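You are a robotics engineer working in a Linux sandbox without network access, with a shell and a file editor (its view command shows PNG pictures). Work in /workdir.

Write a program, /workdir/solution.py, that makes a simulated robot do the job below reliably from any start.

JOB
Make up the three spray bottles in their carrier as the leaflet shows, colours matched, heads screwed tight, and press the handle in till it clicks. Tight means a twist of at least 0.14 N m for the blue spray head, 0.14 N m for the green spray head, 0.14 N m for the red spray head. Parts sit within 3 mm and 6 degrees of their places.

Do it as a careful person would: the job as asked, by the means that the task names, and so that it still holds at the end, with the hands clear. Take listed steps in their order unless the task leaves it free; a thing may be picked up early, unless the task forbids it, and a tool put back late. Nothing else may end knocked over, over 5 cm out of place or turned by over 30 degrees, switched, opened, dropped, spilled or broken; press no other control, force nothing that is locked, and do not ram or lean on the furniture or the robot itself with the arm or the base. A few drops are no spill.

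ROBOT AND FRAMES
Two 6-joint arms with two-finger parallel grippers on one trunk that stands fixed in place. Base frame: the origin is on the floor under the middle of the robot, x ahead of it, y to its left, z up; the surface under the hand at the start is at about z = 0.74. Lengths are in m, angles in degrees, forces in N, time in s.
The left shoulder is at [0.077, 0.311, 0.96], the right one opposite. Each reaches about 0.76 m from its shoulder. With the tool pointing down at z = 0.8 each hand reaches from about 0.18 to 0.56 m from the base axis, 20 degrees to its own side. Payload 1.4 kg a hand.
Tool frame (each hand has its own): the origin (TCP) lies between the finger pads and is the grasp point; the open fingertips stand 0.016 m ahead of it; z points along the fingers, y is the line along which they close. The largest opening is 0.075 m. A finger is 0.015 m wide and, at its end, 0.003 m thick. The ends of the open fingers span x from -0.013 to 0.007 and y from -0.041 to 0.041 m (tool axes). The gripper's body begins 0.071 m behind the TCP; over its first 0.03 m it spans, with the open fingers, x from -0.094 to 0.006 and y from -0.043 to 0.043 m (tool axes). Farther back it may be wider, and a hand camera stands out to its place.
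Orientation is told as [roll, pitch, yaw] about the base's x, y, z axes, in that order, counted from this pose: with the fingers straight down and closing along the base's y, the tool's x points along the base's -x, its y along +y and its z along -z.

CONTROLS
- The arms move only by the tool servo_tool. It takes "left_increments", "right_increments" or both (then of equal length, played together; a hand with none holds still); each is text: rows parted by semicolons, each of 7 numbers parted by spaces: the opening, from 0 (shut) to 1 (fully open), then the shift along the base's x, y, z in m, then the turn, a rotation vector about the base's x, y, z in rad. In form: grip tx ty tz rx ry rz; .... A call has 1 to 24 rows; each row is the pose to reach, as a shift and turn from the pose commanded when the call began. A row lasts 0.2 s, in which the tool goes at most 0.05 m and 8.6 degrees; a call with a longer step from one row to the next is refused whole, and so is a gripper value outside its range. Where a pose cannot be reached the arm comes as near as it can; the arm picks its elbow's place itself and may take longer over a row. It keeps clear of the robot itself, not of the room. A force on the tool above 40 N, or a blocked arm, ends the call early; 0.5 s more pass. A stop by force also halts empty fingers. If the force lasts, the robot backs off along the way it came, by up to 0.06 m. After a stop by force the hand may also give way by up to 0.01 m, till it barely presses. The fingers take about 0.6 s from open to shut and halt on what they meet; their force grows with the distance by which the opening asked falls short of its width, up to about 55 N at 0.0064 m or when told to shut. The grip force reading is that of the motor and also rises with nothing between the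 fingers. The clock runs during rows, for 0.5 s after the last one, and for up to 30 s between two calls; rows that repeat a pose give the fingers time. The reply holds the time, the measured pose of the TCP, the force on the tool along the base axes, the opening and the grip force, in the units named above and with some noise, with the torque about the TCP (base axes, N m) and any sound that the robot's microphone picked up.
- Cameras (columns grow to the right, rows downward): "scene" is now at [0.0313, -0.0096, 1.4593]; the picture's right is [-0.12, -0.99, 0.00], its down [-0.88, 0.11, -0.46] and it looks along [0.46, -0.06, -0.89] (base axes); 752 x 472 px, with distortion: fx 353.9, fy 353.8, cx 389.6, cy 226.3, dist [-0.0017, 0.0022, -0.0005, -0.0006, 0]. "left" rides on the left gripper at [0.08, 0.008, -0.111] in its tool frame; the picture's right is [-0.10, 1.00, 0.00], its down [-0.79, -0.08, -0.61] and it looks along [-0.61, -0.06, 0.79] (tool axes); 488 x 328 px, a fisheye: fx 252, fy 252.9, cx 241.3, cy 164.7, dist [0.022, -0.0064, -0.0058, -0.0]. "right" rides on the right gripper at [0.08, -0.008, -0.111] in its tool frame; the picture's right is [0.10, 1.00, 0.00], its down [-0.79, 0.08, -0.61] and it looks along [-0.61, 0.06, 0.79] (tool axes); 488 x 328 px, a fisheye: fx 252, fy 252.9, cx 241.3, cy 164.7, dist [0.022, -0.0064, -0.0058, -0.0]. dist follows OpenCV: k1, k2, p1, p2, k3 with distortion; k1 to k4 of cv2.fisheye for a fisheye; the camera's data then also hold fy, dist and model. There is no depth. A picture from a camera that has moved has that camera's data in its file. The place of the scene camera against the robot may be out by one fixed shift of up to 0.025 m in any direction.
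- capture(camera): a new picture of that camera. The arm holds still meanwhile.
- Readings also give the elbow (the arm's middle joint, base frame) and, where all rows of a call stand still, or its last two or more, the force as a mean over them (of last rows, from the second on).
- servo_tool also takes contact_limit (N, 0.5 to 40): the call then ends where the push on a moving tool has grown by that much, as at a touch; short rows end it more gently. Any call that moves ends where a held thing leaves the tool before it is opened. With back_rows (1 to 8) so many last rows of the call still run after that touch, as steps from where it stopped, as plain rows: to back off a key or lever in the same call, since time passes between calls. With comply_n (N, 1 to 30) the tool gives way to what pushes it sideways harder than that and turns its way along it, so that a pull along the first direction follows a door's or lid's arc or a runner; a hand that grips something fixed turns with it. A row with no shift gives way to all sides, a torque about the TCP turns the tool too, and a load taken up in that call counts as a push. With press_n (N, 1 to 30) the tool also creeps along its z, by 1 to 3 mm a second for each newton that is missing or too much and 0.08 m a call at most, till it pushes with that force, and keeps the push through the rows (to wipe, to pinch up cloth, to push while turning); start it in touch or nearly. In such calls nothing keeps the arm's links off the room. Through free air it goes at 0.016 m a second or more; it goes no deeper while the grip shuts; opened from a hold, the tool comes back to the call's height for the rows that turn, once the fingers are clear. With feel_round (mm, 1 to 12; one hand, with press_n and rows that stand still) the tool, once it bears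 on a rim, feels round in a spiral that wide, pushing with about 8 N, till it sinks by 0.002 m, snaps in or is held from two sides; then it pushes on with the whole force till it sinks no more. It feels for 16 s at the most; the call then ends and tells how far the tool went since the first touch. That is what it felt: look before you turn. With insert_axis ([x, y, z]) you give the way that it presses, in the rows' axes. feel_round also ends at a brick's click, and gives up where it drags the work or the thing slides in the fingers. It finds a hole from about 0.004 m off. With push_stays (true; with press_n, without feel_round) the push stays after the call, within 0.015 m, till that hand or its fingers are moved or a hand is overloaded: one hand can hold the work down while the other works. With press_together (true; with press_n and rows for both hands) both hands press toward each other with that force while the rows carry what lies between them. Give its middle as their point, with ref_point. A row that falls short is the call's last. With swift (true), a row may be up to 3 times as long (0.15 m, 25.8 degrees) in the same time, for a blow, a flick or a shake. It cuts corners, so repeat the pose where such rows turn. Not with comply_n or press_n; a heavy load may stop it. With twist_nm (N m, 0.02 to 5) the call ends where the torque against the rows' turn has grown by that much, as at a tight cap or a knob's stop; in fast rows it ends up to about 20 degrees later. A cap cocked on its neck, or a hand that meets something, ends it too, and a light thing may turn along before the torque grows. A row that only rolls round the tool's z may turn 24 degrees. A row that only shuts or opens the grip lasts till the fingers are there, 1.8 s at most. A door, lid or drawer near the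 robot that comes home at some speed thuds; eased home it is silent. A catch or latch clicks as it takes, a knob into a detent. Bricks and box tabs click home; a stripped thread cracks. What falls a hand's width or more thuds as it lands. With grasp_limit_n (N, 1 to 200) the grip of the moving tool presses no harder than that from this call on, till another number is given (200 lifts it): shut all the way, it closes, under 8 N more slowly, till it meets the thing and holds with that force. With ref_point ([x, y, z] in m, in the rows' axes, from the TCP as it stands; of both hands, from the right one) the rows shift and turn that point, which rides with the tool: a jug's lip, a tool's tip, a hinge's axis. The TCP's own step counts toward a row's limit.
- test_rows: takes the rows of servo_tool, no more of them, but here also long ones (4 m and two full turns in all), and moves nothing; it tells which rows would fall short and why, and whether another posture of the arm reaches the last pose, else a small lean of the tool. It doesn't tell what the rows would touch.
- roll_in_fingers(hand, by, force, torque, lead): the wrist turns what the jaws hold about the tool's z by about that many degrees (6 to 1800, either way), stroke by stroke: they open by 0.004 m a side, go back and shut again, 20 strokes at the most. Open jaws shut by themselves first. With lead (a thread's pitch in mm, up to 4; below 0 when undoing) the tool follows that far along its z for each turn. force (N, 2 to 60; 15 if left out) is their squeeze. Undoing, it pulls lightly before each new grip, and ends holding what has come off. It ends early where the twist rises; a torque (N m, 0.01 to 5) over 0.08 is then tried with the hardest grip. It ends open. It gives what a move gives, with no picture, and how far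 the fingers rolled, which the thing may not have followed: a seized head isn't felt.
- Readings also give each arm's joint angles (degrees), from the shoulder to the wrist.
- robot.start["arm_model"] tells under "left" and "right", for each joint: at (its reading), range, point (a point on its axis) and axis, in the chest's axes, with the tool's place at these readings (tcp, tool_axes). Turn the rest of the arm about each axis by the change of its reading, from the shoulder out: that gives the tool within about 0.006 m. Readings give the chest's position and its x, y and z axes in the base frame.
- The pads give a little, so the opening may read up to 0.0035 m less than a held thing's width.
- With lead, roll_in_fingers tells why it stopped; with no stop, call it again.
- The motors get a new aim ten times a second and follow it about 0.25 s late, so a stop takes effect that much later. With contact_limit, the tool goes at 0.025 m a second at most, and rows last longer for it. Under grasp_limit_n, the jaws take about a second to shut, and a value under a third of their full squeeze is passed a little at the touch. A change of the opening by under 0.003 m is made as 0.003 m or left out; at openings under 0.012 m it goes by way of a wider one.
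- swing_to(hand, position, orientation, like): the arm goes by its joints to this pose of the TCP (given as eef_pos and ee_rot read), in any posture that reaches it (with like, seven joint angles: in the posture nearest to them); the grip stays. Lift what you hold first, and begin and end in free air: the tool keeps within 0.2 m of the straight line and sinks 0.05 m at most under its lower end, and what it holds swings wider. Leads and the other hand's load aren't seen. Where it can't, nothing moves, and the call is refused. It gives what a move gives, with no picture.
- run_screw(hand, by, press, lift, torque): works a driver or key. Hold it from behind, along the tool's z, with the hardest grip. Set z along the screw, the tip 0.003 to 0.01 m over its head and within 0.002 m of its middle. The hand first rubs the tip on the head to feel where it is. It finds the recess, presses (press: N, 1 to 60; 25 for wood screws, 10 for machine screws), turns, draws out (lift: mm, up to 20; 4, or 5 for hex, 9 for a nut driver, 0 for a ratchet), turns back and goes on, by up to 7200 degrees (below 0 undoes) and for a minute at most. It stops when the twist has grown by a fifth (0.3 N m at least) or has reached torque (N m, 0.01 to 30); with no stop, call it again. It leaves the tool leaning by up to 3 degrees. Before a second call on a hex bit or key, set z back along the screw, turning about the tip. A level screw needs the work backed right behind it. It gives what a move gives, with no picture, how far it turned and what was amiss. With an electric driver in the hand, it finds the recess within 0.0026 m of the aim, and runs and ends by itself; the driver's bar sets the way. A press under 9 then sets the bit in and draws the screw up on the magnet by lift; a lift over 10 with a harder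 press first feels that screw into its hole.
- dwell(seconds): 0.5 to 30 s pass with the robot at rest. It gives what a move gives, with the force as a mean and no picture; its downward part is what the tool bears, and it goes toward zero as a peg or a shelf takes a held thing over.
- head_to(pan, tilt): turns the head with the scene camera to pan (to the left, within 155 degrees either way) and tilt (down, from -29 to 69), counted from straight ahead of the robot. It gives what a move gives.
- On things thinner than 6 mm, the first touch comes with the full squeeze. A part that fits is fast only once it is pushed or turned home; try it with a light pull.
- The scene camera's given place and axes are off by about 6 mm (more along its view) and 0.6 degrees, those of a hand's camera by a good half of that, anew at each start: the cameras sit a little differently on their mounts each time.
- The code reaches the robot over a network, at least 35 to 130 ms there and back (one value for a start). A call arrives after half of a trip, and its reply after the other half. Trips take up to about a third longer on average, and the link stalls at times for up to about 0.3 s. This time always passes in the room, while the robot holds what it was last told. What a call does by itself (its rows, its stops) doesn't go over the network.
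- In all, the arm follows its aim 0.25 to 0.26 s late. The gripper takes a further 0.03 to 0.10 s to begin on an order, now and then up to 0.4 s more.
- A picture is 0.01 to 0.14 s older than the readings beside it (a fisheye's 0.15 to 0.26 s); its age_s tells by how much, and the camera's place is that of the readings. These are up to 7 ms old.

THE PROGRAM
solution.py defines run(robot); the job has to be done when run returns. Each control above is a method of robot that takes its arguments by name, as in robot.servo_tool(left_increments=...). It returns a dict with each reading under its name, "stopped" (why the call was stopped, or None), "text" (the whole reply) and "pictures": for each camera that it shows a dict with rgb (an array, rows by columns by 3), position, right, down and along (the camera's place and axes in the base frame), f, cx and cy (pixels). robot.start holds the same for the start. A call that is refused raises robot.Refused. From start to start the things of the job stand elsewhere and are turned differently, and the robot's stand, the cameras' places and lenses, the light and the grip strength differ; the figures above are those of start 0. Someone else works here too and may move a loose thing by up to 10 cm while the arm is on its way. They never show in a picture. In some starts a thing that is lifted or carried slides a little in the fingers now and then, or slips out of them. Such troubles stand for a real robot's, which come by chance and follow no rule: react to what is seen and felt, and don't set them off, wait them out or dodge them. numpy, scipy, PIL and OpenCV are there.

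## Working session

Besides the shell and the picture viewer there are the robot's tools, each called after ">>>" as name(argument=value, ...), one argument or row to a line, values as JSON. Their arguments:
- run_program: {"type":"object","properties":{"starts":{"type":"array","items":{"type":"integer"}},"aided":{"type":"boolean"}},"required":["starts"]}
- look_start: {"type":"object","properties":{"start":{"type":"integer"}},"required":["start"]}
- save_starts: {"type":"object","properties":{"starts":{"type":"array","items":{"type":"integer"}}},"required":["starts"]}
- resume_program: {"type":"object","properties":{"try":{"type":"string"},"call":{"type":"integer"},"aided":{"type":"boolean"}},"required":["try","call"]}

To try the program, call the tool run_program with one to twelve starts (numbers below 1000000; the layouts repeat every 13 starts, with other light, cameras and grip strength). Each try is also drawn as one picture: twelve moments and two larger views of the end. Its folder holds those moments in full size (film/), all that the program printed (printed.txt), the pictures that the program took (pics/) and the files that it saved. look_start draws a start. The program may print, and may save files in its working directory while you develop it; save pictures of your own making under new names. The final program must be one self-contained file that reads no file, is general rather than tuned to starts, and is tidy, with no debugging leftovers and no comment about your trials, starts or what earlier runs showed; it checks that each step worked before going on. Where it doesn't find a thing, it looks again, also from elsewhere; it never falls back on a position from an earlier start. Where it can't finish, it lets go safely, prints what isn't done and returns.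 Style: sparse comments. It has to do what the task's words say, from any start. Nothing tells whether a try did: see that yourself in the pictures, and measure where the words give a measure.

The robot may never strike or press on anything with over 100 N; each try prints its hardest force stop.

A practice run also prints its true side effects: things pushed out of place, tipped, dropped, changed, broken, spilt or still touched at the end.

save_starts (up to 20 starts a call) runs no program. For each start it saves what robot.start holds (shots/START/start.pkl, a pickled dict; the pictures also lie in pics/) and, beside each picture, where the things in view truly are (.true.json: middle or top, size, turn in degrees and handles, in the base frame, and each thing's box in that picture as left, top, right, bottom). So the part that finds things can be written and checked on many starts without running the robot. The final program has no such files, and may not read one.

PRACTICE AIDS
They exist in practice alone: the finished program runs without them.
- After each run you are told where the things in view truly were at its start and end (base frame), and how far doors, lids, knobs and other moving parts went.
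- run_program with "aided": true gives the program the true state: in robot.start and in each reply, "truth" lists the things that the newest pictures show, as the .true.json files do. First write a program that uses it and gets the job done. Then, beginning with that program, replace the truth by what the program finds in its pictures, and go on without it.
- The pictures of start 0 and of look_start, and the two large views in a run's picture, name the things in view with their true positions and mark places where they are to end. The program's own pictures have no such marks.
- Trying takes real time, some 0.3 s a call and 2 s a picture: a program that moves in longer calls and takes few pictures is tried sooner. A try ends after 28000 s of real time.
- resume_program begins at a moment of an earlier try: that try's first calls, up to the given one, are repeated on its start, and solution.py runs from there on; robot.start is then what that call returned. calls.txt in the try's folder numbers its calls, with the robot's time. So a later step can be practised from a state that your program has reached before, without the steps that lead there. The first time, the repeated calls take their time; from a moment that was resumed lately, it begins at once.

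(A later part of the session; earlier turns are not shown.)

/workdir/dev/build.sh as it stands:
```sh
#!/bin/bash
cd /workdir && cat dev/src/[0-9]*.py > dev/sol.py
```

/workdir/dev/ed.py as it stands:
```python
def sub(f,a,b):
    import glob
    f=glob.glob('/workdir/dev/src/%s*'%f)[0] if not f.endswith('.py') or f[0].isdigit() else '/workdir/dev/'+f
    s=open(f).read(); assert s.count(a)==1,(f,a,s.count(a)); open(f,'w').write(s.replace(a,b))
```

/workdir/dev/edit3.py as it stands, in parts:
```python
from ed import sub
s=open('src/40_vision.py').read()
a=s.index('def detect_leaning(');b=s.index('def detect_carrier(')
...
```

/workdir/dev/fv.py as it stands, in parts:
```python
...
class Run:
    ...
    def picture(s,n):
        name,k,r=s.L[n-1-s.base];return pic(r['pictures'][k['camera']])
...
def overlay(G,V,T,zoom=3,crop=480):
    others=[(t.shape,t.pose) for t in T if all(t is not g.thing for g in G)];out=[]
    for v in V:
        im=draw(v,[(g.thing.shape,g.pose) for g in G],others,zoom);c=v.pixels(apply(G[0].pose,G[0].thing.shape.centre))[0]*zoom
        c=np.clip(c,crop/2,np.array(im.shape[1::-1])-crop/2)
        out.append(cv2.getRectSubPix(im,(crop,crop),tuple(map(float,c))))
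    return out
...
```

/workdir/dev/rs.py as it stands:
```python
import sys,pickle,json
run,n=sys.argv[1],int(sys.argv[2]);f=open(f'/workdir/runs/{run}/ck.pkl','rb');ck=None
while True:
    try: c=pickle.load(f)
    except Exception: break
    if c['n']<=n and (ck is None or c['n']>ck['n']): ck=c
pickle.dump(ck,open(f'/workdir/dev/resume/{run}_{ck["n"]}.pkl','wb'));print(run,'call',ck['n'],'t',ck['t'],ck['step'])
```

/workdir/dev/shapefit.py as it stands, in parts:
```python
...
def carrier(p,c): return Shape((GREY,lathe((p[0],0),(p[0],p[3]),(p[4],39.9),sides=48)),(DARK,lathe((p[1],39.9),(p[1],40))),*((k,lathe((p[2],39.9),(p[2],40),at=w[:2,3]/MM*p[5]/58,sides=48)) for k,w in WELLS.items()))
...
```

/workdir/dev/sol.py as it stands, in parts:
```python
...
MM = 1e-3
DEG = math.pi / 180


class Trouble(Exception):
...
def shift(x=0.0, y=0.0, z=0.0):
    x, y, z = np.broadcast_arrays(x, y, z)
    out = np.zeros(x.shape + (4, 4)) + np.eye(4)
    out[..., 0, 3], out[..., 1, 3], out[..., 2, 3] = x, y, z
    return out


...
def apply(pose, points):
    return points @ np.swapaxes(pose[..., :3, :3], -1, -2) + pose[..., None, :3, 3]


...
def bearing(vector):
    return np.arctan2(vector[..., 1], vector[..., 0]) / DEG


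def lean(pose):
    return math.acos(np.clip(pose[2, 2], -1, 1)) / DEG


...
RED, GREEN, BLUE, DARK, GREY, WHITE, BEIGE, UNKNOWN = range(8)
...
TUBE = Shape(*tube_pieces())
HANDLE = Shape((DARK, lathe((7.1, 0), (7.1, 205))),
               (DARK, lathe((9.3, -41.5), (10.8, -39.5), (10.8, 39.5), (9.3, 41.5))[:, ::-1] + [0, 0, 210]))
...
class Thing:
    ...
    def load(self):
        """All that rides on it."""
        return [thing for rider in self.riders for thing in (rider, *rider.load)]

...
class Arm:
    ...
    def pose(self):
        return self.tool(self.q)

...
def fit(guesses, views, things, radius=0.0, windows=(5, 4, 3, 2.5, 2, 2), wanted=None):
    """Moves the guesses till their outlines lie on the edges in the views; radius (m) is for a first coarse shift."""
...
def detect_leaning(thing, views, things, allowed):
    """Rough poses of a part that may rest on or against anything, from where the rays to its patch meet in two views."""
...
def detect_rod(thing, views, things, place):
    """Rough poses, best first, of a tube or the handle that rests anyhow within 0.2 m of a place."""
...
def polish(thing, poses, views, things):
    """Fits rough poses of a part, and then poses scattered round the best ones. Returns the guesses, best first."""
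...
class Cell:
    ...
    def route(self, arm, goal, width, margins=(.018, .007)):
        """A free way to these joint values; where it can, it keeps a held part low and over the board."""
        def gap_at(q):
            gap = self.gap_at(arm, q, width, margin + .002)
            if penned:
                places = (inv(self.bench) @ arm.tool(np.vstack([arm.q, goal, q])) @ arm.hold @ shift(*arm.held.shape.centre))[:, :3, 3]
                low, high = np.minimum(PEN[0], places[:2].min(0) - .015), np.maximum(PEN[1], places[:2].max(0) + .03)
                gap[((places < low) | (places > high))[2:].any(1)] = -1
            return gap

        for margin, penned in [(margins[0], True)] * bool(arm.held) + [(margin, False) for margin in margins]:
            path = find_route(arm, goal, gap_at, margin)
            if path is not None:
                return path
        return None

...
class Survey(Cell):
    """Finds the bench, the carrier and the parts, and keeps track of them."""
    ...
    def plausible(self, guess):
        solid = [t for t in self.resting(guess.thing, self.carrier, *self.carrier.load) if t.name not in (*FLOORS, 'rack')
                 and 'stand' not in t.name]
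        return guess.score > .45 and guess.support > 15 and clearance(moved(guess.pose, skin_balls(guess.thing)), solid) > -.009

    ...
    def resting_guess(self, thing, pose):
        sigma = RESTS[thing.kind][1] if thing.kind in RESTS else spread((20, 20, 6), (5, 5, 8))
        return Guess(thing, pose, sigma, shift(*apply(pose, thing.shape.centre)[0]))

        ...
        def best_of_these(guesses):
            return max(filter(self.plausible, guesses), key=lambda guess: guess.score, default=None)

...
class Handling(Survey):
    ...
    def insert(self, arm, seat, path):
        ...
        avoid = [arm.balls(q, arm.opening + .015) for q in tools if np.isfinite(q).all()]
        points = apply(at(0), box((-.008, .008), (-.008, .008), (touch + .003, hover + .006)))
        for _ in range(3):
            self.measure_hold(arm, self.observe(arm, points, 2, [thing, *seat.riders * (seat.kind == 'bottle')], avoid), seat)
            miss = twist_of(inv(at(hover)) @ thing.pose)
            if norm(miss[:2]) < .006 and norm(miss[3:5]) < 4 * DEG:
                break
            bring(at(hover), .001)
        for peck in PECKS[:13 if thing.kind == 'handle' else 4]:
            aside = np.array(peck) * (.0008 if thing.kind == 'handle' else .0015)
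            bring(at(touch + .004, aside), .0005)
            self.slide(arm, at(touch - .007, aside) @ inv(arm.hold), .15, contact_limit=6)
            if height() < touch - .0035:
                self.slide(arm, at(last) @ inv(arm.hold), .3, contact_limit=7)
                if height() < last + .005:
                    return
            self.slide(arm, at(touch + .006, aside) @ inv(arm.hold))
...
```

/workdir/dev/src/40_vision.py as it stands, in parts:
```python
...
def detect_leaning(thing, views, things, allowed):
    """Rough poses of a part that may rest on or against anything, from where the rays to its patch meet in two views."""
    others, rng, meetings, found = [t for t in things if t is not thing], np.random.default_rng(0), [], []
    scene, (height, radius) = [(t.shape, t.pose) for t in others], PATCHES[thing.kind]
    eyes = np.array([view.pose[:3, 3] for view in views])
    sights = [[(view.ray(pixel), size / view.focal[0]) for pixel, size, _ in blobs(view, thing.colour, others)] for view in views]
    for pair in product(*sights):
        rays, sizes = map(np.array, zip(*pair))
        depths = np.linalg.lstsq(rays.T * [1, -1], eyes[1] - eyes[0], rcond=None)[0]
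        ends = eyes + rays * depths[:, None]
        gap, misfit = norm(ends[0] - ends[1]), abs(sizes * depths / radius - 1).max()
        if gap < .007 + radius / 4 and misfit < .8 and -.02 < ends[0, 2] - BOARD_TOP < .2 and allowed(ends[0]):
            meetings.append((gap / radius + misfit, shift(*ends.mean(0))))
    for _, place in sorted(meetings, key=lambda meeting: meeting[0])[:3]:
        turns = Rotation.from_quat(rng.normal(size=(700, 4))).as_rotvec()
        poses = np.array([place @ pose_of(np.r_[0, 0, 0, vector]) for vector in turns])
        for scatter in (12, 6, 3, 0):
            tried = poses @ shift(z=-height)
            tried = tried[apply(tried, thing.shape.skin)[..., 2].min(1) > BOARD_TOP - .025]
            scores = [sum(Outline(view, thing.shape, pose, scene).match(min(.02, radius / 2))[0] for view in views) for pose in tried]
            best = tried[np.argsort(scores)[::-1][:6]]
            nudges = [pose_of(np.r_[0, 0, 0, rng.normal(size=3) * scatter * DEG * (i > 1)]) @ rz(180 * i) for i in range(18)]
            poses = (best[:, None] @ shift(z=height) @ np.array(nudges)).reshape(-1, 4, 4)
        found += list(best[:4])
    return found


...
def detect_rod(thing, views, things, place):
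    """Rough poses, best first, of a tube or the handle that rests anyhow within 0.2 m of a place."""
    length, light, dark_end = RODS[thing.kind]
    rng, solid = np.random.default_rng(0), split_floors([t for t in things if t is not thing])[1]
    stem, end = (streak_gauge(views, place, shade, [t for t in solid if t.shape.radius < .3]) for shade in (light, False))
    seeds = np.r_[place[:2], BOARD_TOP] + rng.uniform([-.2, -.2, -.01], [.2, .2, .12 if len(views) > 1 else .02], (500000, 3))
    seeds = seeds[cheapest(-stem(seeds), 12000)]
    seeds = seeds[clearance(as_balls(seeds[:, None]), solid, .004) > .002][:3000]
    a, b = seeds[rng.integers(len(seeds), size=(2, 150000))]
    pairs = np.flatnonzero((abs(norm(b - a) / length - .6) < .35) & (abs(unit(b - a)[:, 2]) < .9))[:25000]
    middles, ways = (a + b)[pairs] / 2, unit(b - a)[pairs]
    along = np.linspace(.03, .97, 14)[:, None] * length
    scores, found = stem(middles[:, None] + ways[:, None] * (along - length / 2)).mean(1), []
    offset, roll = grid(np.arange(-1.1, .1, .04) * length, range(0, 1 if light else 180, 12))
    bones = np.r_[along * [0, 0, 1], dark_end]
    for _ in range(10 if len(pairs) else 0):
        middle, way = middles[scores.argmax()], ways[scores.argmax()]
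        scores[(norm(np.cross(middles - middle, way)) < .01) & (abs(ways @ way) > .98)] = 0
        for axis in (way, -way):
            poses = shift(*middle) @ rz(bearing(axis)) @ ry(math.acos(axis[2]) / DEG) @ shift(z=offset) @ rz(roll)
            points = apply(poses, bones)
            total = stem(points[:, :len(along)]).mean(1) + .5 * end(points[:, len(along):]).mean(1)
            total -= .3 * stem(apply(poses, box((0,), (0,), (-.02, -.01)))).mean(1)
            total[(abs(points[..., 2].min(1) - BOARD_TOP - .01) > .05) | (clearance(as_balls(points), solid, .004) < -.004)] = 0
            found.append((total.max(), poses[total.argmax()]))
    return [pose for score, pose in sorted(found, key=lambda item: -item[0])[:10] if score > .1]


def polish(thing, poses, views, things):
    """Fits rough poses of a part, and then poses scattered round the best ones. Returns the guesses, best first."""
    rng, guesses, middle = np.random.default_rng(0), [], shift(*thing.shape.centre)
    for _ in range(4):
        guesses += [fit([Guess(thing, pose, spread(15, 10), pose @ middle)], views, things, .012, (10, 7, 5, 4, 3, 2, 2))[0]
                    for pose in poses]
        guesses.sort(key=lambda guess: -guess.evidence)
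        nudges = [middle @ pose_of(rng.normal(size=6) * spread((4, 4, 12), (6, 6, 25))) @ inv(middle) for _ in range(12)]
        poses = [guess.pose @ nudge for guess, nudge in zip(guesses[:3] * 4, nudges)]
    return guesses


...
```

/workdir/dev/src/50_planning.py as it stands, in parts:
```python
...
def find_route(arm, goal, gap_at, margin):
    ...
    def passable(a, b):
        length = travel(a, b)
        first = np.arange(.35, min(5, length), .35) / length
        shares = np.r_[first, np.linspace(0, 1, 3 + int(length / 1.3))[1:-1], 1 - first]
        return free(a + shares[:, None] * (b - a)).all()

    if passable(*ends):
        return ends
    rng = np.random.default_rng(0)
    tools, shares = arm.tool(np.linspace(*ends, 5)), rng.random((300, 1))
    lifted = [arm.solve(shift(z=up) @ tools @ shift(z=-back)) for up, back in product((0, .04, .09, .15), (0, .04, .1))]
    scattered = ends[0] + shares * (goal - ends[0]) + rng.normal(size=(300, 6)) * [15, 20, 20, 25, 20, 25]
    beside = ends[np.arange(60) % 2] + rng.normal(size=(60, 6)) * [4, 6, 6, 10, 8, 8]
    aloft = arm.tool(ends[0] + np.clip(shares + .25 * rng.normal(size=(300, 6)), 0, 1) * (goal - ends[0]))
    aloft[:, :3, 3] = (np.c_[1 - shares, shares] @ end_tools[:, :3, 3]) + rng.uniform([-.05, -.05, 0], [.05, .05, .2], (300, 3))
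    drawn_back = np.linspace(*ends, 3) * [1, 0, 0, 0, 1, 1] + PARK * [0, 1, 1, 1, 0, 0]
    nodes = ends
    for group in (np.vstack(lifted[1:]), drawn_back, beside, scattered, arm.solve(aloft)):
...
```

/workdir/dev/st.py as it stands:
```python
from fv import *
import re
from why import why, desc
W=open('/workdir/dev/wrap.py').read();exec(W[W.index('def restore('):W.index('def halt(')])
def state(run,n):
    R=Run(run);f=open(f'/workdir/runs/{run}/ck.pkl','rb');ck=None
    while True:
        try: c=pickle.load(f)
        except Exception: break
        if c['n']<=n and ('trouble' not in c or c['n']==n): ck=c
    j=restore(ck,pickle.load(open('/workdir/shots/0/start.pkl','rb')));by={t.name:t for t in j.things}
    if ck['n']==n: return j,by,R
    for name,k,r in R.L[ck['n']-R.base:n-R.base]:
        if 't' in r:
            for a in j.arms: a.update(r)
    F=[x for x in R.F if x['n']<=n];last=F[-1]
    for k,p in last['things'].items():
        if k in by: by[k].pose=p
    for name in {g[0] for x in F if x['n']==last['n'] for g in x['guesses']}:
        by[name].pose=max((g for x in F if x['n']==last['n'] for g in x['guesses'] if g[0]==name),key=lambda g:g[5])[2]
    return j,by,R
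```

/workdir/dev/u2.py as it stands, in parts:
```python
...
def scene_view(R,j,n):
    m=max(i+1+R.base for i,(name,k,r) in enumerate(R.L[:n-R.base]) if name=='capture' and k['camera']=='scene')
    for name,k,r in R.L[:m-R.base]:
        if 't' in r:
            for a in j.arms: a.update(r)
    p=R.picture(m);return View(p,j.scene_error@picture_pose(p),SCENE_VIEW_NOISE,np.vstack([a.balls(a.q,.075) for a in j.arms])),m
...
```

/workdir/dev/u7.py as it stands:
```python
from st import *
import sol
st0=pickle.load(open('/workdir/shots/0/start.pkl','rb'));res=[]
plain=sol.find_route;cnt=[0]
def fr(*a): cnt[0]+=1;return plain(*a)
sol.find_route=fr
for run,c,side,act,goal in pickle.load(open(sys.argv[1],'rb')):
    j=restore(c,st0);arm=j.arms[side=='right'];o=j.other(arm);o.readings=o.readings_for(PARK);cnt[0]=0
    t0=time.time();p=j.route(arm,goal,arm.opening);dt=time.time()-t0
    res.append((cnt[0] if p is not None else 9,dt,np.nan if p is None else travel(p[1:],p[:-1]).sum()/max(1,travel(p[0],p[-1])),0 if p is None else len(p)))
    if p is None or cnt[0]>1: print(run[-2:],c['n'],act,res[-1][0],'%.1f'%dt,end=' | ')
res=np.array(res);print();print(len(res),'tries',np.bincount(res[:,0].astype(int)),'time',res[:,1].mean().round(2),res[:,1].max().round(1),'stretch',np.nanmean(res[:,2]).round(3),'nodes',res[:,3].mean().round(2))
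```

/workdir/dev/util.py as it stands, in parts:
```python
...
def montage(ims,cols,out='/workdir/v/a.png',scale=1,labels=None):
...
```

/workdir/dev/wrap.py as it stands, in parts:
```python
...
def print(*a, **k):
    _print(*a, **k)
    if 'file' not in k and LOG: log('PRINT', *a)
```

```bash
cd /workdir/dev; cat > /tmp/e.py <<'E'
from ed import sub
import re,glob
sub('10','DEG = math.pi / 180\n','DEG = math.pi / 180\nRANDOM = np.random.default_rng(0)\n')
sub('50','    rng = np.random.default_rng(0)\n    tools, shares','    tools, shares')
s=open('src/50_planning.py').read().replace('rng.','RANDOM.');open('src/50_planning.py','w').write(s)
sub('40','others, rng, meetings, found = [t for t in things if t is not thing], np.random.default_rng(0), [], []','others, meetings, found = [t for t in things if t is not thing], [], []')
sub('40','rng, solid = np.random.default_rng(0), split','solid = split')
sub('40','rng, guesses, middle = np.random.default_rng(0), [], shift','guesses, middle = [], shift')
s=open('src/40_vision.py').read().replace('rng.','RANDOM.');open('src/40_vision.py','w').write(s)
sub('60','[(margin, False) for margin in margins]','[(margin, False) for margin in (*margins, margins[-1])]')
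sub('80',"PECKS[:13 if thing.kind == 'handle' else 4]","PECKS[:13 if thing.kind == 'handle' or arm.mishaps else 4]")
E
PYTHONPATH=. python /tmp/e.py; grep -n "rng" src/*.py | cut -c1-150; ./build.sh; export OMP_NUM_THREADS=1; python u7.py rb1.pkl > /tmp/o1 & python u7.py rb2.pkl; wait; cat /tmp/o1
f() { grep -n "$2" -B$3 ../runs/037_start$1/log.txt | cut -d' ' -f2- | cut -c1-175 | grep -v "withdraw\|=====" | tail -$4; }; grep PRINT ../runs/037_start38/log.txt | cut -c1-110; f 38 "red ring has moved" 10 9; f 38 "did not get hold" 8 18; f 28 "out of reach, app" 5 6
```

```text
src/10_geometry.py:19:RANDOM = np.random.default_rng(0)
src/55_grasps.py:112:        rng = np.random.default_rng(len(self.poses))
src/55_grasps.py:116:        bend = rng.uniform(-1, 1, (len(index), 7))
src/55_grasps.py:130:            steps = rng.normal(size=(len(best), 14, 7)) * .35 * (np.arange(14) > 0)[:, None]
36 863 insert 2 3.8 | 
58 tries [ 0 57  1] time 0.26 3.8 stretch 1.076 nodes 3.19
32 571 hand over 2 5.3 | 34 666 hand over 2 5.6 | 27 855 insert 2 2.5 | 
53 tries [ 0 50  3] time 0.47 5.6 stretch 1.085 nodes 3.47
 210  418.3  PRINT Trying again: the red ring has moved.
 299  595.5  PRINT Trying again: DROP dip tube 1 at [60. -2. 97.].
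 308  609.2  PRINT Trying again: the dip tube 1 is out of reach.
 337  671.5  PRINT Trying again: the right hand did not get hold of the dip tube 1.
 357  714.3  PRINT Trying again: the right hand did not get hold of the dip tube 1.
 502 1020.6  PRINT Trying again: DROP blue head at [ 51. -25.  97.].
1015 2171.8  PRINT Done.
1015 2171.8  PRINT 1015 calls, t 2172, real 3212, cpu 114
208  413.9   look L [ -2. -10.  20.]
208  413.9   fit sight red ring 0.98/239 [-0.8  1.2 -0.8  0.3  0.1 -0.2]
208  413.9   fit sight red ring 0.98/239 [ 1.3 -0.1 -0.3  0.2 -0.2 -0.2]
208  413.9   fit locate dip tube 2 0.00/0 [0. 0. 0. 0. 0. 0.]
208  413.9   fit locate dip tube 3 0.00/0 [0. 0. 0. 0. 0. 0.]
208  413.9   fit locate label feeder 0.90/194 [-3.8 -6.5 -0.   0.1  0.  -0.7]
208  413.9  pick (1.25,L,472) w39 t50{}
208  413.9  pick L red ring 472 ()
210  418.3  PRINT Trying again: the red ring has moved.
328  650.9   fit measure_hold dip tube 1 0.38/135 [ 1.4 -2.8 -3.7  6.3 -0.6 -1.3]
328  650.9   fit measure_hold dip tube 1 0.44/165 [-4.7  5.7 -3.   1.2  5.6  1.3]
331  658.6    fit confirm dip tube 1 0.40/215 [ 0.9  0.1  3.1  0.4 -0.   1. ]
332  660.0    slide R miss [ 0.7  1.4 -0.2  0.1  0.2 -0.2] F [-0.1 -0.1 -0.5] 
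333  663.3    slide R miss [ 3.2 -2.4 -1.  -0.6 -0.8 -0.5] F [ 0.5 -1.2  0.1] CL
334  664.5    slide R miss [ 0.7 -0.6 -0.6 -0.2  0.2 -0.3] F [-0.7 -1.7 -0.5] 
335  667.5    let_go R 0.03
337  671.5  PRINT Trying again: the right hand did not get hold of the dip tube 1.
--
348  695.5   fit measure_hold dip tube 1 0.36/147 [ 2.4 -5.4 -3.   3.6  2.4 -2.4]
348  695.5   fit measure_hold dip tube 1 0.19/152 [  2.6  -4.1   3.1 -16.2  -7.1   3.5]
351  702.6    fit confirm dip tube 1 0.42/215 [ 2.4 -0.5  2.1  0.   0.1  0.2]
352  704.1    slide R miss [-0.1  0.6  0.3  0.  -0.3 -0.2] F [-1.3  0.1 -0.8] 
353  707.3    slide R miss [ 1.1 -2.1 -0.4 -0.2  0.1 -0.2] F [-1.4 -0.2  0.1] CL
354  708.5    slide R miss [ 0.5  0.5  0.9  0.1 -0.   0.2] F [ 0.1 -0.1 -0.3] 
355  710.5    let_go R 0.03
357  714.3  PRINT Trying again: the right hand did not get hold of the dip tube 1.
569 1191.5   look R [  1. -22.   3.]
570 1191.5   fit measure_hold green head 0.60/202 [-0.6  4.  -1.9 -1.8 -3.3 -1.5]
570 1191.5   fit measure_hold green head 0.56/212 [-0.4 -2.  -2.1  9.8 -2.9  2.3]
570 1191.5   fit measure_hold green head 0.70/182 [-1.  -8.3  3.7 14.8 -1.5  5.2]
571 1196.3    !! servo_tool {'right hand out of reach, approached as far as the arm can': 'row 14 (row 14: joint 4 at its end (1 is at the shoulder); short by 0.024 m and 5.0 
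571 1196.3  PRINT Trying again: the right arm stopped on its way: right hand out of reach, approached as far as the arm can.
```

```bash
cd /workdir/dev; cat mk.sh; rm -f resume/*.pkl; python rs.py 037_start28 826; python rs.py 037_start29 352; python rs.py 037_start31 317; python rs.py 037_start33 935; ./mk.sh 'job.tubes[1].seat and not any(h.seat for h in job.heads.values())'; tail -3 ../solution.py | cut -c1-150
```

```text
#!/bin/bash
cd /workdir && dev/build.sh && (cat dev/sol.py dev/wrap.py; echo "STOP = lambda job: ${1:-False}") > solution.py && python -c "import solution" && rm -rf __pycache__
037_start28 call 826 t 1758.9 recover
037_start29 call 352 t 719.4 recover
037_start31 call 317 t 629.1 recover
037_start33 call 935 t 1815.1 recover
    _print(*a, **k)
    if 'file' not in k and LOG: log('PRINT', *a)
STOP = lambda job: job.tubes[1].seat and not any(h.seat for h in job.heads.values())
```

>>> resume_program(
  try="037_start29",
  call=352,
  aided=true,
)

```text
start 29: the program ran to its end; ended at 888 s after 86 calls; force stops 0; side effects: none; picture: runs/038_start29/film.png
truly, at the start (base frame, m): bottle carrier middle [0.439, 0.004, 0.769], turned 98.0 degrees; blue spray bottle middle [0.407, 0.243, 0.815], turned 0.0 degrees; blue neck ring middle [0.322, 0.314, 0.754], turned -90.0 degrees; dip tube middle [0.522, 0.3, 0.822], turned -90.0 degrees; green spray bottle middle [0.381, 0.467, 0.765], turned -3.0 degrees; green neck ring middle [0.595, 0.276, 0.754], turned -167.0 degrees; dip tube middle [0.522, 0.24, 0.822], turned -90.0 degrees; red spray bottle middle [0.432, 0.47, 0.765], turned 177.0 degrees; red neck ring middle [0.322, 0.242, 0.754], turned -90.0 degrees; dip tube middle [0.522, 0.18, 0.822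], turned -90.0 degrees; blue spray head middle [0.4, -0.417, 0.759], turned -118.0 degrees; green spray head middle [0.401, -0.217, 0.768], turned -47.0 degrees; red spray head middle [0.529, -0.346, 0.763], turned 94.0 degrees; carrying handle middle [0.517, -0.23, 0.864], turned -90.0 degrees; drying rack middle [0.372, -0.265, 0.759], turned -90.0 degrees; handle stand middle [0.517, -0.23, 0.764], turned -90.0 degrees
truly, at the end (base frame, m): bottle carrier middle [0.439, 0.004, 0.769], turned 98.0 degrees; blue spray bottle middle [0.381, -0.004, 0.82], turned 118.0 degrees; blue neck ring middle [0.381, -0.005, 0.864], turned 106.0 degrees; dip tube middle [0.46, 0.057, 0.833], turned -123.0 degrees; green spray bottle middle [0.475, -0.042, 0.82], turned -27.0 degrees; green neck ring middle [0.475, -0.043, 0.864], turned -36.0 degrees; dip tube middle [0.381, -0.005, 0.833], turned -81.0 degrees; red spray bottle middle [0.46, 0.057, 0.82], turned 122.0 degrees; red neck ring middle [0.461, 0.057, 0.864], turned -89.0 degrees; dip tube middle [0.475, -0.042, 0.833], turned -134.0 degrees; blue spray head middle [0.4, -0.417, 0.759], turned -118.0 degrees; green spray head middle [0.401, -0.217, 0.768], turned -47.0 degrees; red spray head middle [0.529, -0.346, 0.763], turned 95.0 degrees; carrying handle middle [0.517, -0.23, 0.864], turned -90.0 degrees; beige work board middle [0.522, -0.01, 0.744], turned -90.0 degrees; tube stand middle [0.522, 0.24, 0.771], turned -90.0 degrees
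truly, parts that move: brown carton right bottom flap turns from 90 (shut) to 0 (open) degrees: -0 at the start, -0 to -0 on the way, -0 at the end; brown carton back bottom flap turns from 90 (shut) to 0 (open) degrees: 0 at the start, 0 to 0 on the way, 0 at the end; brown carton right wall turns from 90 (shut) to 0 (open) degrees: 2 at the start, 2 to 2 on the way, 2 at the end
STOP
438 calls, t 888, real 200, cpu 10
```

>>> resume_program(
  try="037_start31",
  call=317,
  aided=true,
)

```text
start 31: the program ran to its end; ended at 798 s after 82 calls; force stops 0; side effects: none; picture: runs/039_start31/film.png
truly, at the start (base frame, m): bottle carrier middle [0.423, -0.111, 0.769], turned -90.0 degrees; blue spray bottle middle [0.621, 0.206, 0.815], turned 19.0 degrees; blue neck ring middle [0.288, 0.262, 0.754], turned -115.0 degrees; dip tube middle [0.535, 0.198, 0.822], turned -90.0 degrees; green spray bottle middle [0.313, 0.115, 0.815], turned -155.0 degrees; green neck ring middle [0.301, 0.044, 0.754], turned -169.0 degrees; dip tube middle [0.534, 0.138, 0.822], turned -90.0 degrees; red spray bottle middle [0.439, 0.098, 0.815], turned -21.0 degrees; red neck ring middle [0.281, -0.047, 0.754], turned -164.0 degrees; dip tube middle [0.534, 0.078, 0.822], turned -90.0 degrees; blue spray head middle [0.481, -0.451, 0.763], turned 28.0 degrees; green spray head middle [0.429, -0.278, 0.768], turned 64.0 degrees; red spray head middle [0.354, -0.381, 0.771], turned -132.0 degrees; carrying handle middle [0.526, -0.332, 0.864], turned -90.0 degrees; drying rack middle [0.381, -0.366, 0.759], turned -90.0 degrees; tube stand middle [0.534, 0.138, 0.771], turned -90.0 degrees
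truly, at the end (base frame, m): bottle carrier middle [0.423, -0.111, 0.769], turned -90.0 degrees; blue spray bottle middle [0.481, -0.112, 0.82], turned 36.0 degrees; blue neck ring middle [0.481, -0.112, 0.864], turned -176.0 degrees; dip tube middle [0.394, -0.161, 0.833], turned -139.0 degrees; green spray bottle middle [0.394, -0.061, 0.82], turned 132.0 degrees; green neck ring middle [0.394, -0.061, 0.864], turned 171.0 degrees; dip tube middle [0.394, -0.061, 0.833], turned 15.0 degrees; red spray bottle middle [0.394, -0.161, 0.82], turned -35.0 degrees; red neck ring middle [0.393, -0.16, 0.864], turned 96.0 degrees; dip tube middle [0.481, -0.112, 0.833], turned -79.0 degrees; blue spray head middle [0.481, -0.451, 0.763], turned 28.0 degrees; green spray head middle [0.429, -0.278, 0.768], turned 64.0 degrees; red spray head middle [0.354, -0.381, 0.771], turned -132.0 degrees; carrying handle middle [0.526, -0.332, 0.864], turned -90.0 degrees; beige work board middle [0.533, -0.112, 0.744], turned -90.0 degrees; tube stand middle [0.534, 0.138, 0.771], turned -90.0 degrees
truly, parts that move: brown carton right bottom flap turns from 90 (shut) to 0 (open) degrees: -0 at the start, -0 to -0 on the way, -0 at the end; brown carton back bottom flap turns from 90 (shut) to 0 (open) degrees: 0 at the start, 0 to 0 on the way, 0 at the end
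STOP
399 calls, t 798, real 204, cpu 11
```

>>> resume_program(
  try="037_start28",
  call=826,
  aided=true,
)

```text
start 28: the program ran to its end; ended at 2006 s after 116 calls; force stops 0; side effects: none; picture: runs/040_start28/film.png
truly, at the start (base frame, m): bottle carrier middle [0.394, 0.008, 0.769], turned -88.0 degrees; blue spray bottle middle [0.336, 0.415, 0.815], turned 97.0 degrees; blue neck ring middle [0.333, 0.314, 0.754], turned -27.0 degrees; dip tube middle [0.527, 0.339, 0.823], turned -90.0 degrees; green spray bottle middle [0.613, 0.348, 0.815], turned 100.0 degrees; green neck ring middle [0.346, 0.241, 0.754], turned 35.0 degrees; dip tube middle [0.528, 0.279, 0.822], turned -90.0 degrees; red spray bottle middle [0.439, 0.16, 0.815], turned -44.0 degrees; red neck ring middle [0.466, 0.428, 0.752], turned -109.0 degrees; dip tube middle [0.528, 0.219, 0.822], turned -90.0 degrees; blue spray head middle [0.416, -0.275, 0.768], turned 86.0 degrees; green spray head middle [0.37, -0.152, 0.791], turned 0.0 degrees; red spray head middle [0.353, -0.373, 0.761], turned -45.0 degrees; carrying handle middle [0.526, -0.191, 0.864], turned -90.0 degrees; drying rack middle [0.381, -0.227, 0.759], turned -90.0 degrees; brown carton right bottom flap middle [0.334, 0.72, 0.744], turned to -0.0 degrees (shut 90.0, open 0.0)
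truly, at the end (base frame, m): bottle carrier middle [0.394, 0.008, 0.769], turned -88.0 degrees; blue spray bottle middle [0.452, 0.011, 0.82], turned 87.0 degrees; blue neck ring middle [0.452, 0.01, 0.864], turned -33.0 degrees; green spray bottle middle [0.363, 0.057, 0.82], turned -86.0 degrees; green neck ring middle [0.364, 0.057, 0.864], turned -86.0 degrees; red spray bottle middle [0.367, -0.042, 0.82], turned -7.0 degrees; red neck ring middle [0.366, -0.043, 0.864], turned 133.0 degrees; blue spray head middle [0.463, 0.011, 0.905], turned -178.0 degrees; green spray head middle [0.357, 0.066, 0.905], turned -58.0 degrees; red spray head middle [0.362, -0.052, 0.905], turned 64.0 degrees; carrying handle middle [0.394, 0.008, 0.87], turned -90.0 degrees; brown carton right bottom flap middle [0.334, 0.72, 0.744], turned to -0.0 degrees (shut 90.0, open 0.0); brown carton back bottom flap middle [0.33, 0.755, 0.751], turned to 0.0 degrees (shut 90.0, open 0.0); storage label middle [0.567, 0.525, 0.815], turned -90.0 degrees; drying rack middle [0.381, -0.227, 0.759], turned -90.0 degrees; brown carton right wall middle [0.419, 0.72, 0.744], turned to 2.0 degrees (shut 90.0, open 0.0)
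truly, parts that move: brown carton right bottom flap turns from 90 (shut) to 0 (open) degrees: -0 at the start, -0 to -0 on the way, -0 at the end; brown carton back bottom flap turns from 90 (shut) to 0 (open) degrees: 0 at the start, 0 to 0 on the way, 0 at the end; brown carton right wall turns from 90 (shut) to 0 (open) degrees: 2 at the start, 2 to 2 on the way, 2 at the end; brown carton back wall turns from 90 (shut) to 0 (open) degrees: 178 at the start, 178 to 178 on the way, 178 at the end
Trying again: the right arm has no free way.
undone []
942 calls, t 2006, real 296, cpu 47
```

>>> resume_program(
  try="037_start33",
  call=935,
  aided=true,
)

```text
start 33: the program ran to its end; ended at 2532 s after 367 calls; force stops 0; side effects: none; picture: runs/041_start33/film.png
truly, at the start (base frame, m): bottle carrier middle [0.468, -0.198, 0.769], turned 94.0 degrees; blue spray bottle middle [0.377, -0.021, 0.815], turned 164.0 degrees; blue neck ring middle [0.495, 0.151, 0.754], turned 142.0 degrees; dip tube middle [0.525, 0.085, 0.822], turned -90.0 degrees; green spray bottle middle [0.361, 0.259, 0.766], turned -177.0 degrees; green neck ring middle [0.307, -0.234, 0.754], turned -114.0 degrees; dip tube middle [0.525, 0.025, 0.822], turned -90.0 degrees; red spray bottle middle [0.285, 0.153, 0.815], turned -75.0 degrees; red neck ring middle [0.273, 0.03, 0.754], turned -50.0 degrees; dip tube middle [0.525, -0.035, 0.822], turned -90.0 degrees; blue spray head middle [0.307, -0.391, 0.763], turned -145.0 degrees; green spray head middle [0.389, -0.386, 0.774], turned 83.0 degrees; red spray head middle [0.392, -0.516, 0.772], turned 90.0 degrees; carrying handle middle [0.522, -0.444, 0.864], turned -90.0 degrees; brown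 carton right bottom flap middle [0.334, 0.47, 0.744], turned to -0.0 degrees (shut 90.0, open 0.0); brown carton back bottom flap middle [0.33, 0.505, 0.751], turned to 0.0 degrees (shut 90.0, open 0.0)
truly, at the end (base frame, m): bottle carrier middle [0.468, -0.197, 0.769], turned 94.0 degrees; blue spray bottle middle [0.41, -0.201, 0.82], turned 144.0 degrees; blue neck ring middle [0.41, -0.201, 0.864], turned 117.0 degrees; green spray bottle middle [0.499, -0.246, 0.82], turned -158.0 degrees; green neck ring middle [0.499, -0.246, 0.864], turned 97.0 degrees; red spray bottle middle [0.494, -0.146, 0.82], turned 177.0 degrees; red neck ring middle [0.493, -0.146, 0.864], turned -145.0 degrees; blue spray head middle [0.399, -0.202, 0.905], turned 4.0 degrees; green spray head middle [0.506, -0.255, 0.905], turned 124.0 degrees; red spray head middle [0.499, -0.136, 0.905], turned -115.0 degrees; carrying handle middle [0.523, -0.294, 0.771], turned 123.0 degrees; handle stand middle [0.522, -0.444, 0.764], turned -90.0 degrees; beige work board middle [0.526, -0.224, 0.744], turned -90.0 degrees; drying rack middle [0.377, -0.48, 0.759], turned -90.0 degrees; spray bottle leaflet middle [0.69, -0.194, 0.882], turned -90.0 degrees; brown carton back bottom flap middle [0.33, 0.505, 0.751], turned to 0.0 degrees (shut 90.0, open 0.0)
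truly, parts that move: brown carton right bottom flap turns from 90 (shut) to 0 (open) degrees: -0 at the start, -0 to -0 on the way, -0 at the end; brown carton back bottom flap turns from 90 (shut) to 0 (open) degrees: 0 at the start, 0 to 0 on the way, 0 at the end; brown carton right wall turns from 90 (shut) to 0 (open) degrees: 2 at the start, 2 to 2 on the way, 2 at the end; brown carton right top flap turns from 90 (shut) to 0 (open) degrees: -0 at the start, -0 to -0 on the way, -0 at the end; brown carton back wall turns from 90 (shut) to 0 (open) degrees: 178 at the start, 178 to 178 on the way, 178 at the end; brown carton back top flap turns from 90 (shut) to 0 (open) degrees: 0 at the start, 0 to 0 on the way, 0 at the end; brown carton front bottom flap turns from 90 (shut) to 0 (open) degrees: 0 at the start, 0 to 0 on the way, 0 at the end
Trying again: the handle is not where it was.
Trying again: the handle was not found.
Trying again: the handle is not where it was.
Trying again: the handle is not where it was.
Left for later: the right hand did not get hold of the handle.
Trying again: the right hand did not get hold of the handle.
Trying again: the handle is not where it was.
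Trying again: the right hand did not get hold of the handle.
Trying again: the handle is not where it was.
Trying again: the handle is not where it was.
Trying again: the handle is not where it was.
Trying again: the handle is not where it was.
Left for later: the handle is not where it was.
Trying again: the right hand did not get hold of the handle.
Trying again: the handle is not where it was.
Trying again: the handle is not where it was.
Trying again: the handle is not where it was.
Trying again: the handle is not where it was.
Trying again: the handle is not where it was.
Trying again: the handle is not where it was.
f, *a, **k)
             ~^^^^^^^^^^^^^^^
  File "solution.py", line 1993, in close_in
    raise Trouble(f'the {arm.side} hand did not get hold of the {thing.name}')
<run_path>.Trouble: the right hand did not get hold of the handle

During handling of the above exception, another exception occurred:

Traceback (most recent call last):
  File "solution.py", line 2606, in run
    job.make_up(); job.free_hands(); print('undone', job.undone())
    ~~~~~~~~~~~^^
  File "solution.py", line 2448, in make_up
    task()
    ~~~~^^
  File "solution.py", line 2421, in complete
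    self.persist(partial(self.next_step, thing, seat), thing, doubtful=thing.seat is not None)
    ~~~~~~~~~~~~^^^^^^^^^^^^^^^^^^^^^^^^^^^^^^^^^^^^^^^^^^^^^^^^^^^^^^^^^^^^^^^^^^^^^^^^^^^^^^
  File "solution.py", line 2416, in persist
    raise Trouble(trouble)
<run_path>.Trouble: the right hand did not get hold of the handle

1302 calls, t 2532, real 627, cpu 145
```

```bash
cd /workdir/dev; grep -v "=====\|withdraw\|recover\|refresh\|fit sight" ../runs/041_start33/log.txt | cut -c1-130 | awk '{$2="";print}' | grep -v "look" | sed -n 2,62p
```

```text
946  fit inspect carrier 0.42/199 [ 0.5 1.1 -1.7 -0.1 -0.3 -0.5] | red bottle 0.48/110 [ 0.5 1. -0.9 0. 0.4 -0. ] |
946  inspect [ -58.3 -0.1 -127.3] off 0.9
954  fit inspect carrier 0.44/301 [ 0.2 -3.2 0.1 -0.2 -0. 0.1] | green bottle 0.46/108 [ 0.4 -2.3 1.2 0.3 0. -0. ]
954  inspect [ -58.4 0.4 -127.3] off 1.5
962  fit inspect carrier 0.52/339 [-0.1 1.3 2.1 0.1 0.2 0.3] | blue bottle 0.43/92 [ 0.2 0.6 1.9 -0. 0.5 -0.1] |
962  inspect [ -58.5 0.7 -127.1] off -0.1
964  locate handle
964  search handle ()
968  sight None
972  sight 0.50/179 at [ 527.5 -306.1 771. ] lean 82
976  sight None
976  PRINT Trying again: the handle is not where it was.
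981  locate handle
981  search handle ()
985  sight None
989  sight None
993  sight None
997  sight None
1001  sight None
1005  sight None
1009  sight None
1015  sight None
1019  sight None
1024  sight None
1029  sight None
1029  PRINT Trying again: the handle was not found.
1034  locate handle
1034  search handle ()
1038  sight None
1042  sight None
1046  sight 0.54/249 at [ 517.6 -298.9 790.4] lean 93
1050  sight None
1050  PRINT Trying again: the handle is not where it was.
1055  locate handle
1055  search handle ()
1059  sight None
1063  sight None
1067  sight 0.56/238 at [ 522.2 -298.8 785.3] lean 97
1071  sight None
1071  PRINT Trying again: the handle is not where it was.
1076  locate handle
1076  search handle ()
1080  sight 0.51/278 at [ 493.5 -338.1 772. ] lean 82
1084  sight 0.49/414 at [ 518.4 -308.6 784.7] lean 85
1084  pick (inf,L,0){}
1084  pick (inf,L,0){}
1084  pick (15.2,R,773) w14 t-98{}
1084  pick R handle 773 ()
1087  fit confirm handle 0.39/546 [-0.3 3.8 -0.2 2.2 -0.9 1.1]
1088  slide R miss [ 0.5 0.7 -0.1 0.1 -0.3 -0.1] F [-0.5 0.3 0.2]
1089  slide R miss [ 0.7 -0.2 0.9 0.2 -0. -0.4] F [ 0.4 -3.5 3.2] CL
1090  let_go R 0.026
1092  PRINT Left for later: the right hand did not get hold of the handle.
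1092  free_hands
1094  locate handle
1098  sight 0.49/326 at [ 517. -321.6 764.4] lean 75
1098  pick (7.87,R,546) w14 t105{}
1098  pick R handle 546 ()
1100  fit confirm handle 0.48/537 [-0.8 1.2 -0.1 0.8 0.5 -0. ]
1101  !! servo_tool {'stopped': "stopped in row 6 (right hand): the force on the tool changed by as much as was asked; t
1101  slide R miss [-1.1 -6.8 10.9 0.5 0.2 -0.7] F [-1.4 0.5 -0.2] CL
```

```bash
cd /workdir/dev; cat > u1.py <<'E'
from st import *
R=Run('041_start33');ims=[];lab=[]
for n in (970,972,974,976,1096,1098):
    try: ims.append(R.picture(n)['rgb']);lab.append(n)
    except Exception as e: print(n,e)
montage(ims,3,labels=lab)
E
python u1.py
```

```text
(no output)
```

View /workdir/v/a.png

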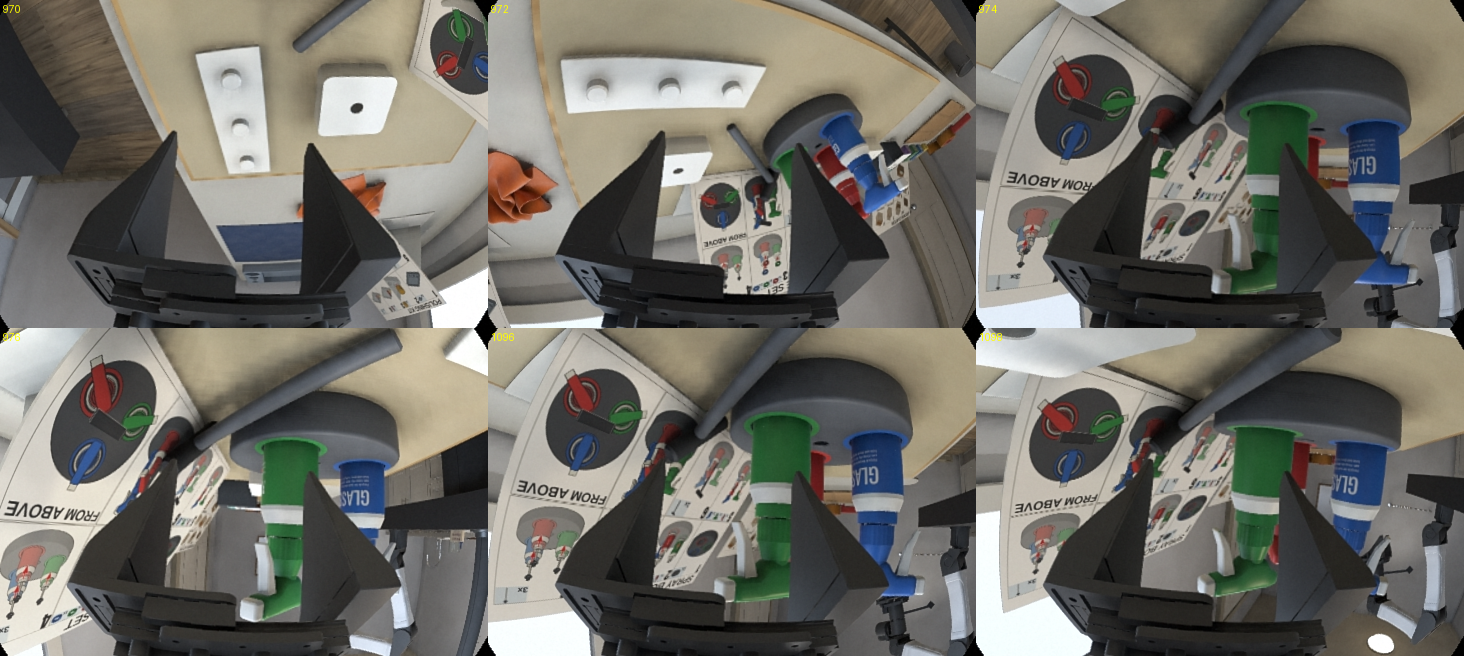

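```bash
cd /workdir/dev; cat > u9.py <<'E'
from u2 import *
run='041_start33';R=Run(run);print([t for t in R.L[963-R.base][2]['truth'] if 'handle' in t['name'] or 'carrier' in t['name']])
fs={f['n']:f for f in R.F if f['who']=='sight' and len(f['views'])==2};print(list(fs))
prev=[]
for n in list(fs)[:5]+[1098]:
    j,by,_=state(run,n);sv,m=scene_view(R,j,n);G,V,T=R.load(fs[n]);t=G[0].thing;T=[x for x in T if x is not t];c=np.array([.523,-.294,.771])
    out=[]
    for vs in (V,V+[sv],V+prev+[sv]):
        g=polish(t,detect_rod(t,V+[sv] if vs is V else vs,T,c),vs,T)[0];out.append('%s %.0f/%.0f %.2f/%d'%((apply(g.pose,t.shape.centre)[0]*1e3).round(),bearing(g.pose[:3,2]),lean(g.pose),g.score,g.support))
    print(n,' | '.join(out));prev=V
print(j.carrier.pose[:3,3])
montage(overlay([g],vs[:2]+[sv],T,zoom=1.5,crop=480),3)
E
python u9.py
```

```text
[{'name': 'bottle carrier', 'centre': [0.468, -0.198, 0.769], 'size': [0.194, 0.194, 0.04], 'yaw': 94.0, 'tilt': 0, 'foot_top_z': [0.749, 0.789]}, {'name': 'carrying handle', 'centre': [0.528, -0.299, 0.771], 'size': [0.084, 0.022, 0.221], 'yaw': 127.0, 'tilt': 82, 'foot_top_z': [0.719, 0.823]}]
[976, 1050, 1071, 1084, 1098, 1112, 1125, 1141, 1154, 1167, 1180, 1193, 1203, 1218, 1231, 1244, 1257, 1270, 1283, 1296]
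976 [ 528. -322.  768.] 49/86 0.46/359 | [ 533. -317.  768.] -136/98 0.46/408 | [ 534. -315.  767.] 45/82 0.48/422
1050 [ 520. -313.  773.] 44/84 0.55/362 | [ 520. -313.  773.] 44/84 0.55/470 | [ 527. -307.  771.] 45/83 0.48/856
1071 [ 522. -308.  777.] 41/96 0.51/358 | [ 530. -309.  761.] 43/88 0.53/429 | [ 521. -307.  782.] 42/91 0.50/774
1084 [ 519. -308.  784.] 45/84 0.47/415 | [ 525. -308.  774.] 45/82 0.51/501 | [ 519. -307.  786.] 41/95 0.47/861
1098 [ 517. -321.  764.] 35/75 0.49/328 | [ 523. -316.  765.] 40/83 0.51/396 | [ 527. -308.  770.] 45/83 0.42/810
1098 [ 514. -323.  762.] 37/78 0.48/319 | [ 535. -308.  770.] 40/82 0.50/358 | [ 528. -316.  770.] 38/80 0.48/691
[ 0.467 -0.205  0.75 ]
```

View /workdir/v/a.png

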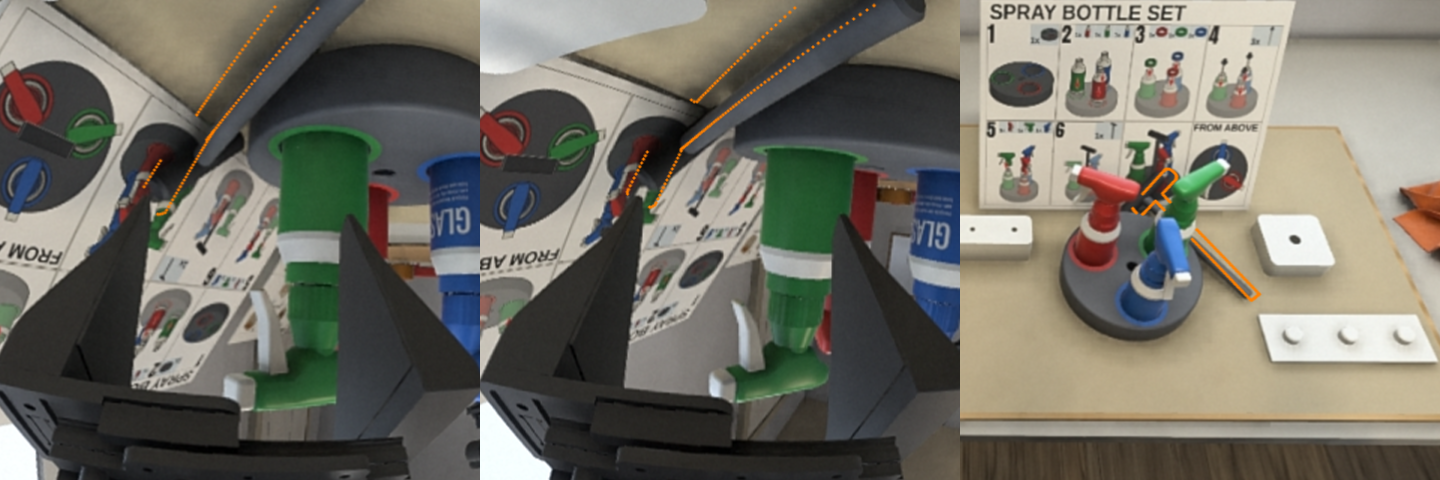

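```bash
cd /workdir/dev; grep "no free way" -B9 -A8 ../runs/040_start28/log.txt | cut -c1-140 | awk '{$2="";print}'; for r in 038_start29 039_start31 040_start28; do grep " sight \|search" ../runs/$r/log.txt | grep -v "fit " | head -4 | cut -c1-100; done
```

```text
858  look R [-16. -14. 19.]
860  look R [-2. 11. 27.]
860  sight 0.54/246 at [278.1 -78.1 746.9] lean 75
862  look R [ -5. -16. 14.]
864  look R [-13. 11. 23.]
864  fit sight handle 0.39/343 [-1. 4.2 0.1 0.7 -1.4 0.4]
864  sight 0.56/440 at [274.3 -71. 757.6] lean 74
864  pick (8.3,R,582) w14 t-70{}
864  pick R handle 582 ()
864  PRINT Trying again: the right arm has no free way.
864  ===== recover
864  recover
866  refresh
868  ===== advance handle carrier
868  refresh
869  locate handle
871  look R [ -5. -16. 14.]
873  look R [-13. -1. 18.]
 361  733.5   sight 0.83/131 at [521.8 296.6 820.4] lean 0
 387  785.5   search dip tube 2 ()
 391  794.9    sight 0.77/72 at [597.8 264.3 755.4] lean 86
 396  806.3   sight 0.81/177 at [597.3 264.5 755. ] lean 86
 326  643.8   sight 0.86/171 at [537.2 199.9 818.3] lean 1
 349  692.4   search dip tube 2 ()
 353  703.4    sight 0.78/93 at [444.1  15.3 774.6] lean 67
 357  713.2   sight 0.75/219 at [444.9  14.2 775.1] lean 67
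 856 1811.5   search handle ()
 860 1819.7    sight 0.54/246 at [278.1 -78.1 746.9] lean 75
 864 1831.0   sight 0.56/440 at [274.3 -71.  757.6] lean 74
 873 1860.0   sight 0.50/449 at [274.2 -72.1 758. ] lean 74
```

```bash
cd /workdir/dev; cat > /tmp/e.py <<'E'
from ed import sub
sub('70','''            rough = detect_rod(thing, [*views, self.overview], known, place) if rod else detect_leaning(thing, views, known, near)
            rival = best_of_these(polish(thing, rough, views, known)[:3])
            if rival and rival.score > (.48 if rod else .58) and (not best or rival.evidence > 1.2 * best.evidence):
''','''            every = [*views, self.overview] if rod else views
            rough = detect_rod(thing, every, known, place) if rod else detect_leaning(thing, views, known, near)
            rival = best_of_these(polish(thing, rough, every, known)[:3])
            if rival and rival.score > (.45 if rod else .58) and (not best or rival.score > best.score + .08):
''')
E
PYTHONPATH=. python /tmp/e.py; ./mk.sh; OMP_NUM_THREADS=1 python - <<'E'
# false positives of the 'fallen in' hint and of the rod finder where no rod lies
from u2 import *
out=[];out2=[]
for run in ('037_start26','037_start27','037_start30','037_start34'):
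    R=Run(run)
    for f in R.F:
        if f['who']=='measure_hold' and len(f['guesses'])==2 and 'ring' in f['guesses'][0][0]:
            G,V,T=R.load(f);b=G[1];t=Thing('x','tube',TUBE,DARK);b.thing.pose=b.pose;T=[x for x in T if x is not G[0].thing]
            g=fit([Survey.resting_guess(None,t,b.pose@shift(z=.011))],V[1:],T,.015,(7,5,4,3,2,2))[0];out.append('%.2f/%d'%(g.score,g.support))
    for f in [f for f in R.F if f['who']=='sight' and len(f['views'])==2 and f['n']<300][::5]:
        G,V,T=R.load(f);j,by,_=state(run,f['n']);sv,m=scene_view(R,j,f['n'])
        for t in (Thing('x','tube',TUBE,DARK),Thing('x','handle',HANDLE,DARK)):
            gs=polish(t,detect_rod(t,V+[sv],T,G[0].pose[:3,3]),V+[sv],T)[:3];gs=[g for g in gs if j.plausible(g)]
            out2.append(t.kind[0]+('%.2f/%d'%(gs[0].score,gs[0].support) if gs else '-'))
print(*out);print(*out2)
E
```

```text
0.19/99 0.00/0 0.00/0 0.24/58 0.13/63 0.23/47 0.20/53 0.18/66 0.13/72 0.14/76 0.14/77 0.17/49 0.19/47 0.13/65 0.37/50 0.18/69 0.21/50
t0.59/85 h- t0.59/103 h- t0.56/66 h- t- h- t0.66/22 h- t0.65/55 h- t0.55/76 h- t0.64/58 h0.50/74 t0.51/97 h- t0.55/108 h0.49/183 t0.74/23 h- t0.58/28 h- t- h0.51/64 t0.52/238 h- t0.59/37 h- t0.60/62 h0.54/53 t0.55/147 h- t0.59/35 h- t0.53/111 h- t0.46/36 h-
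```

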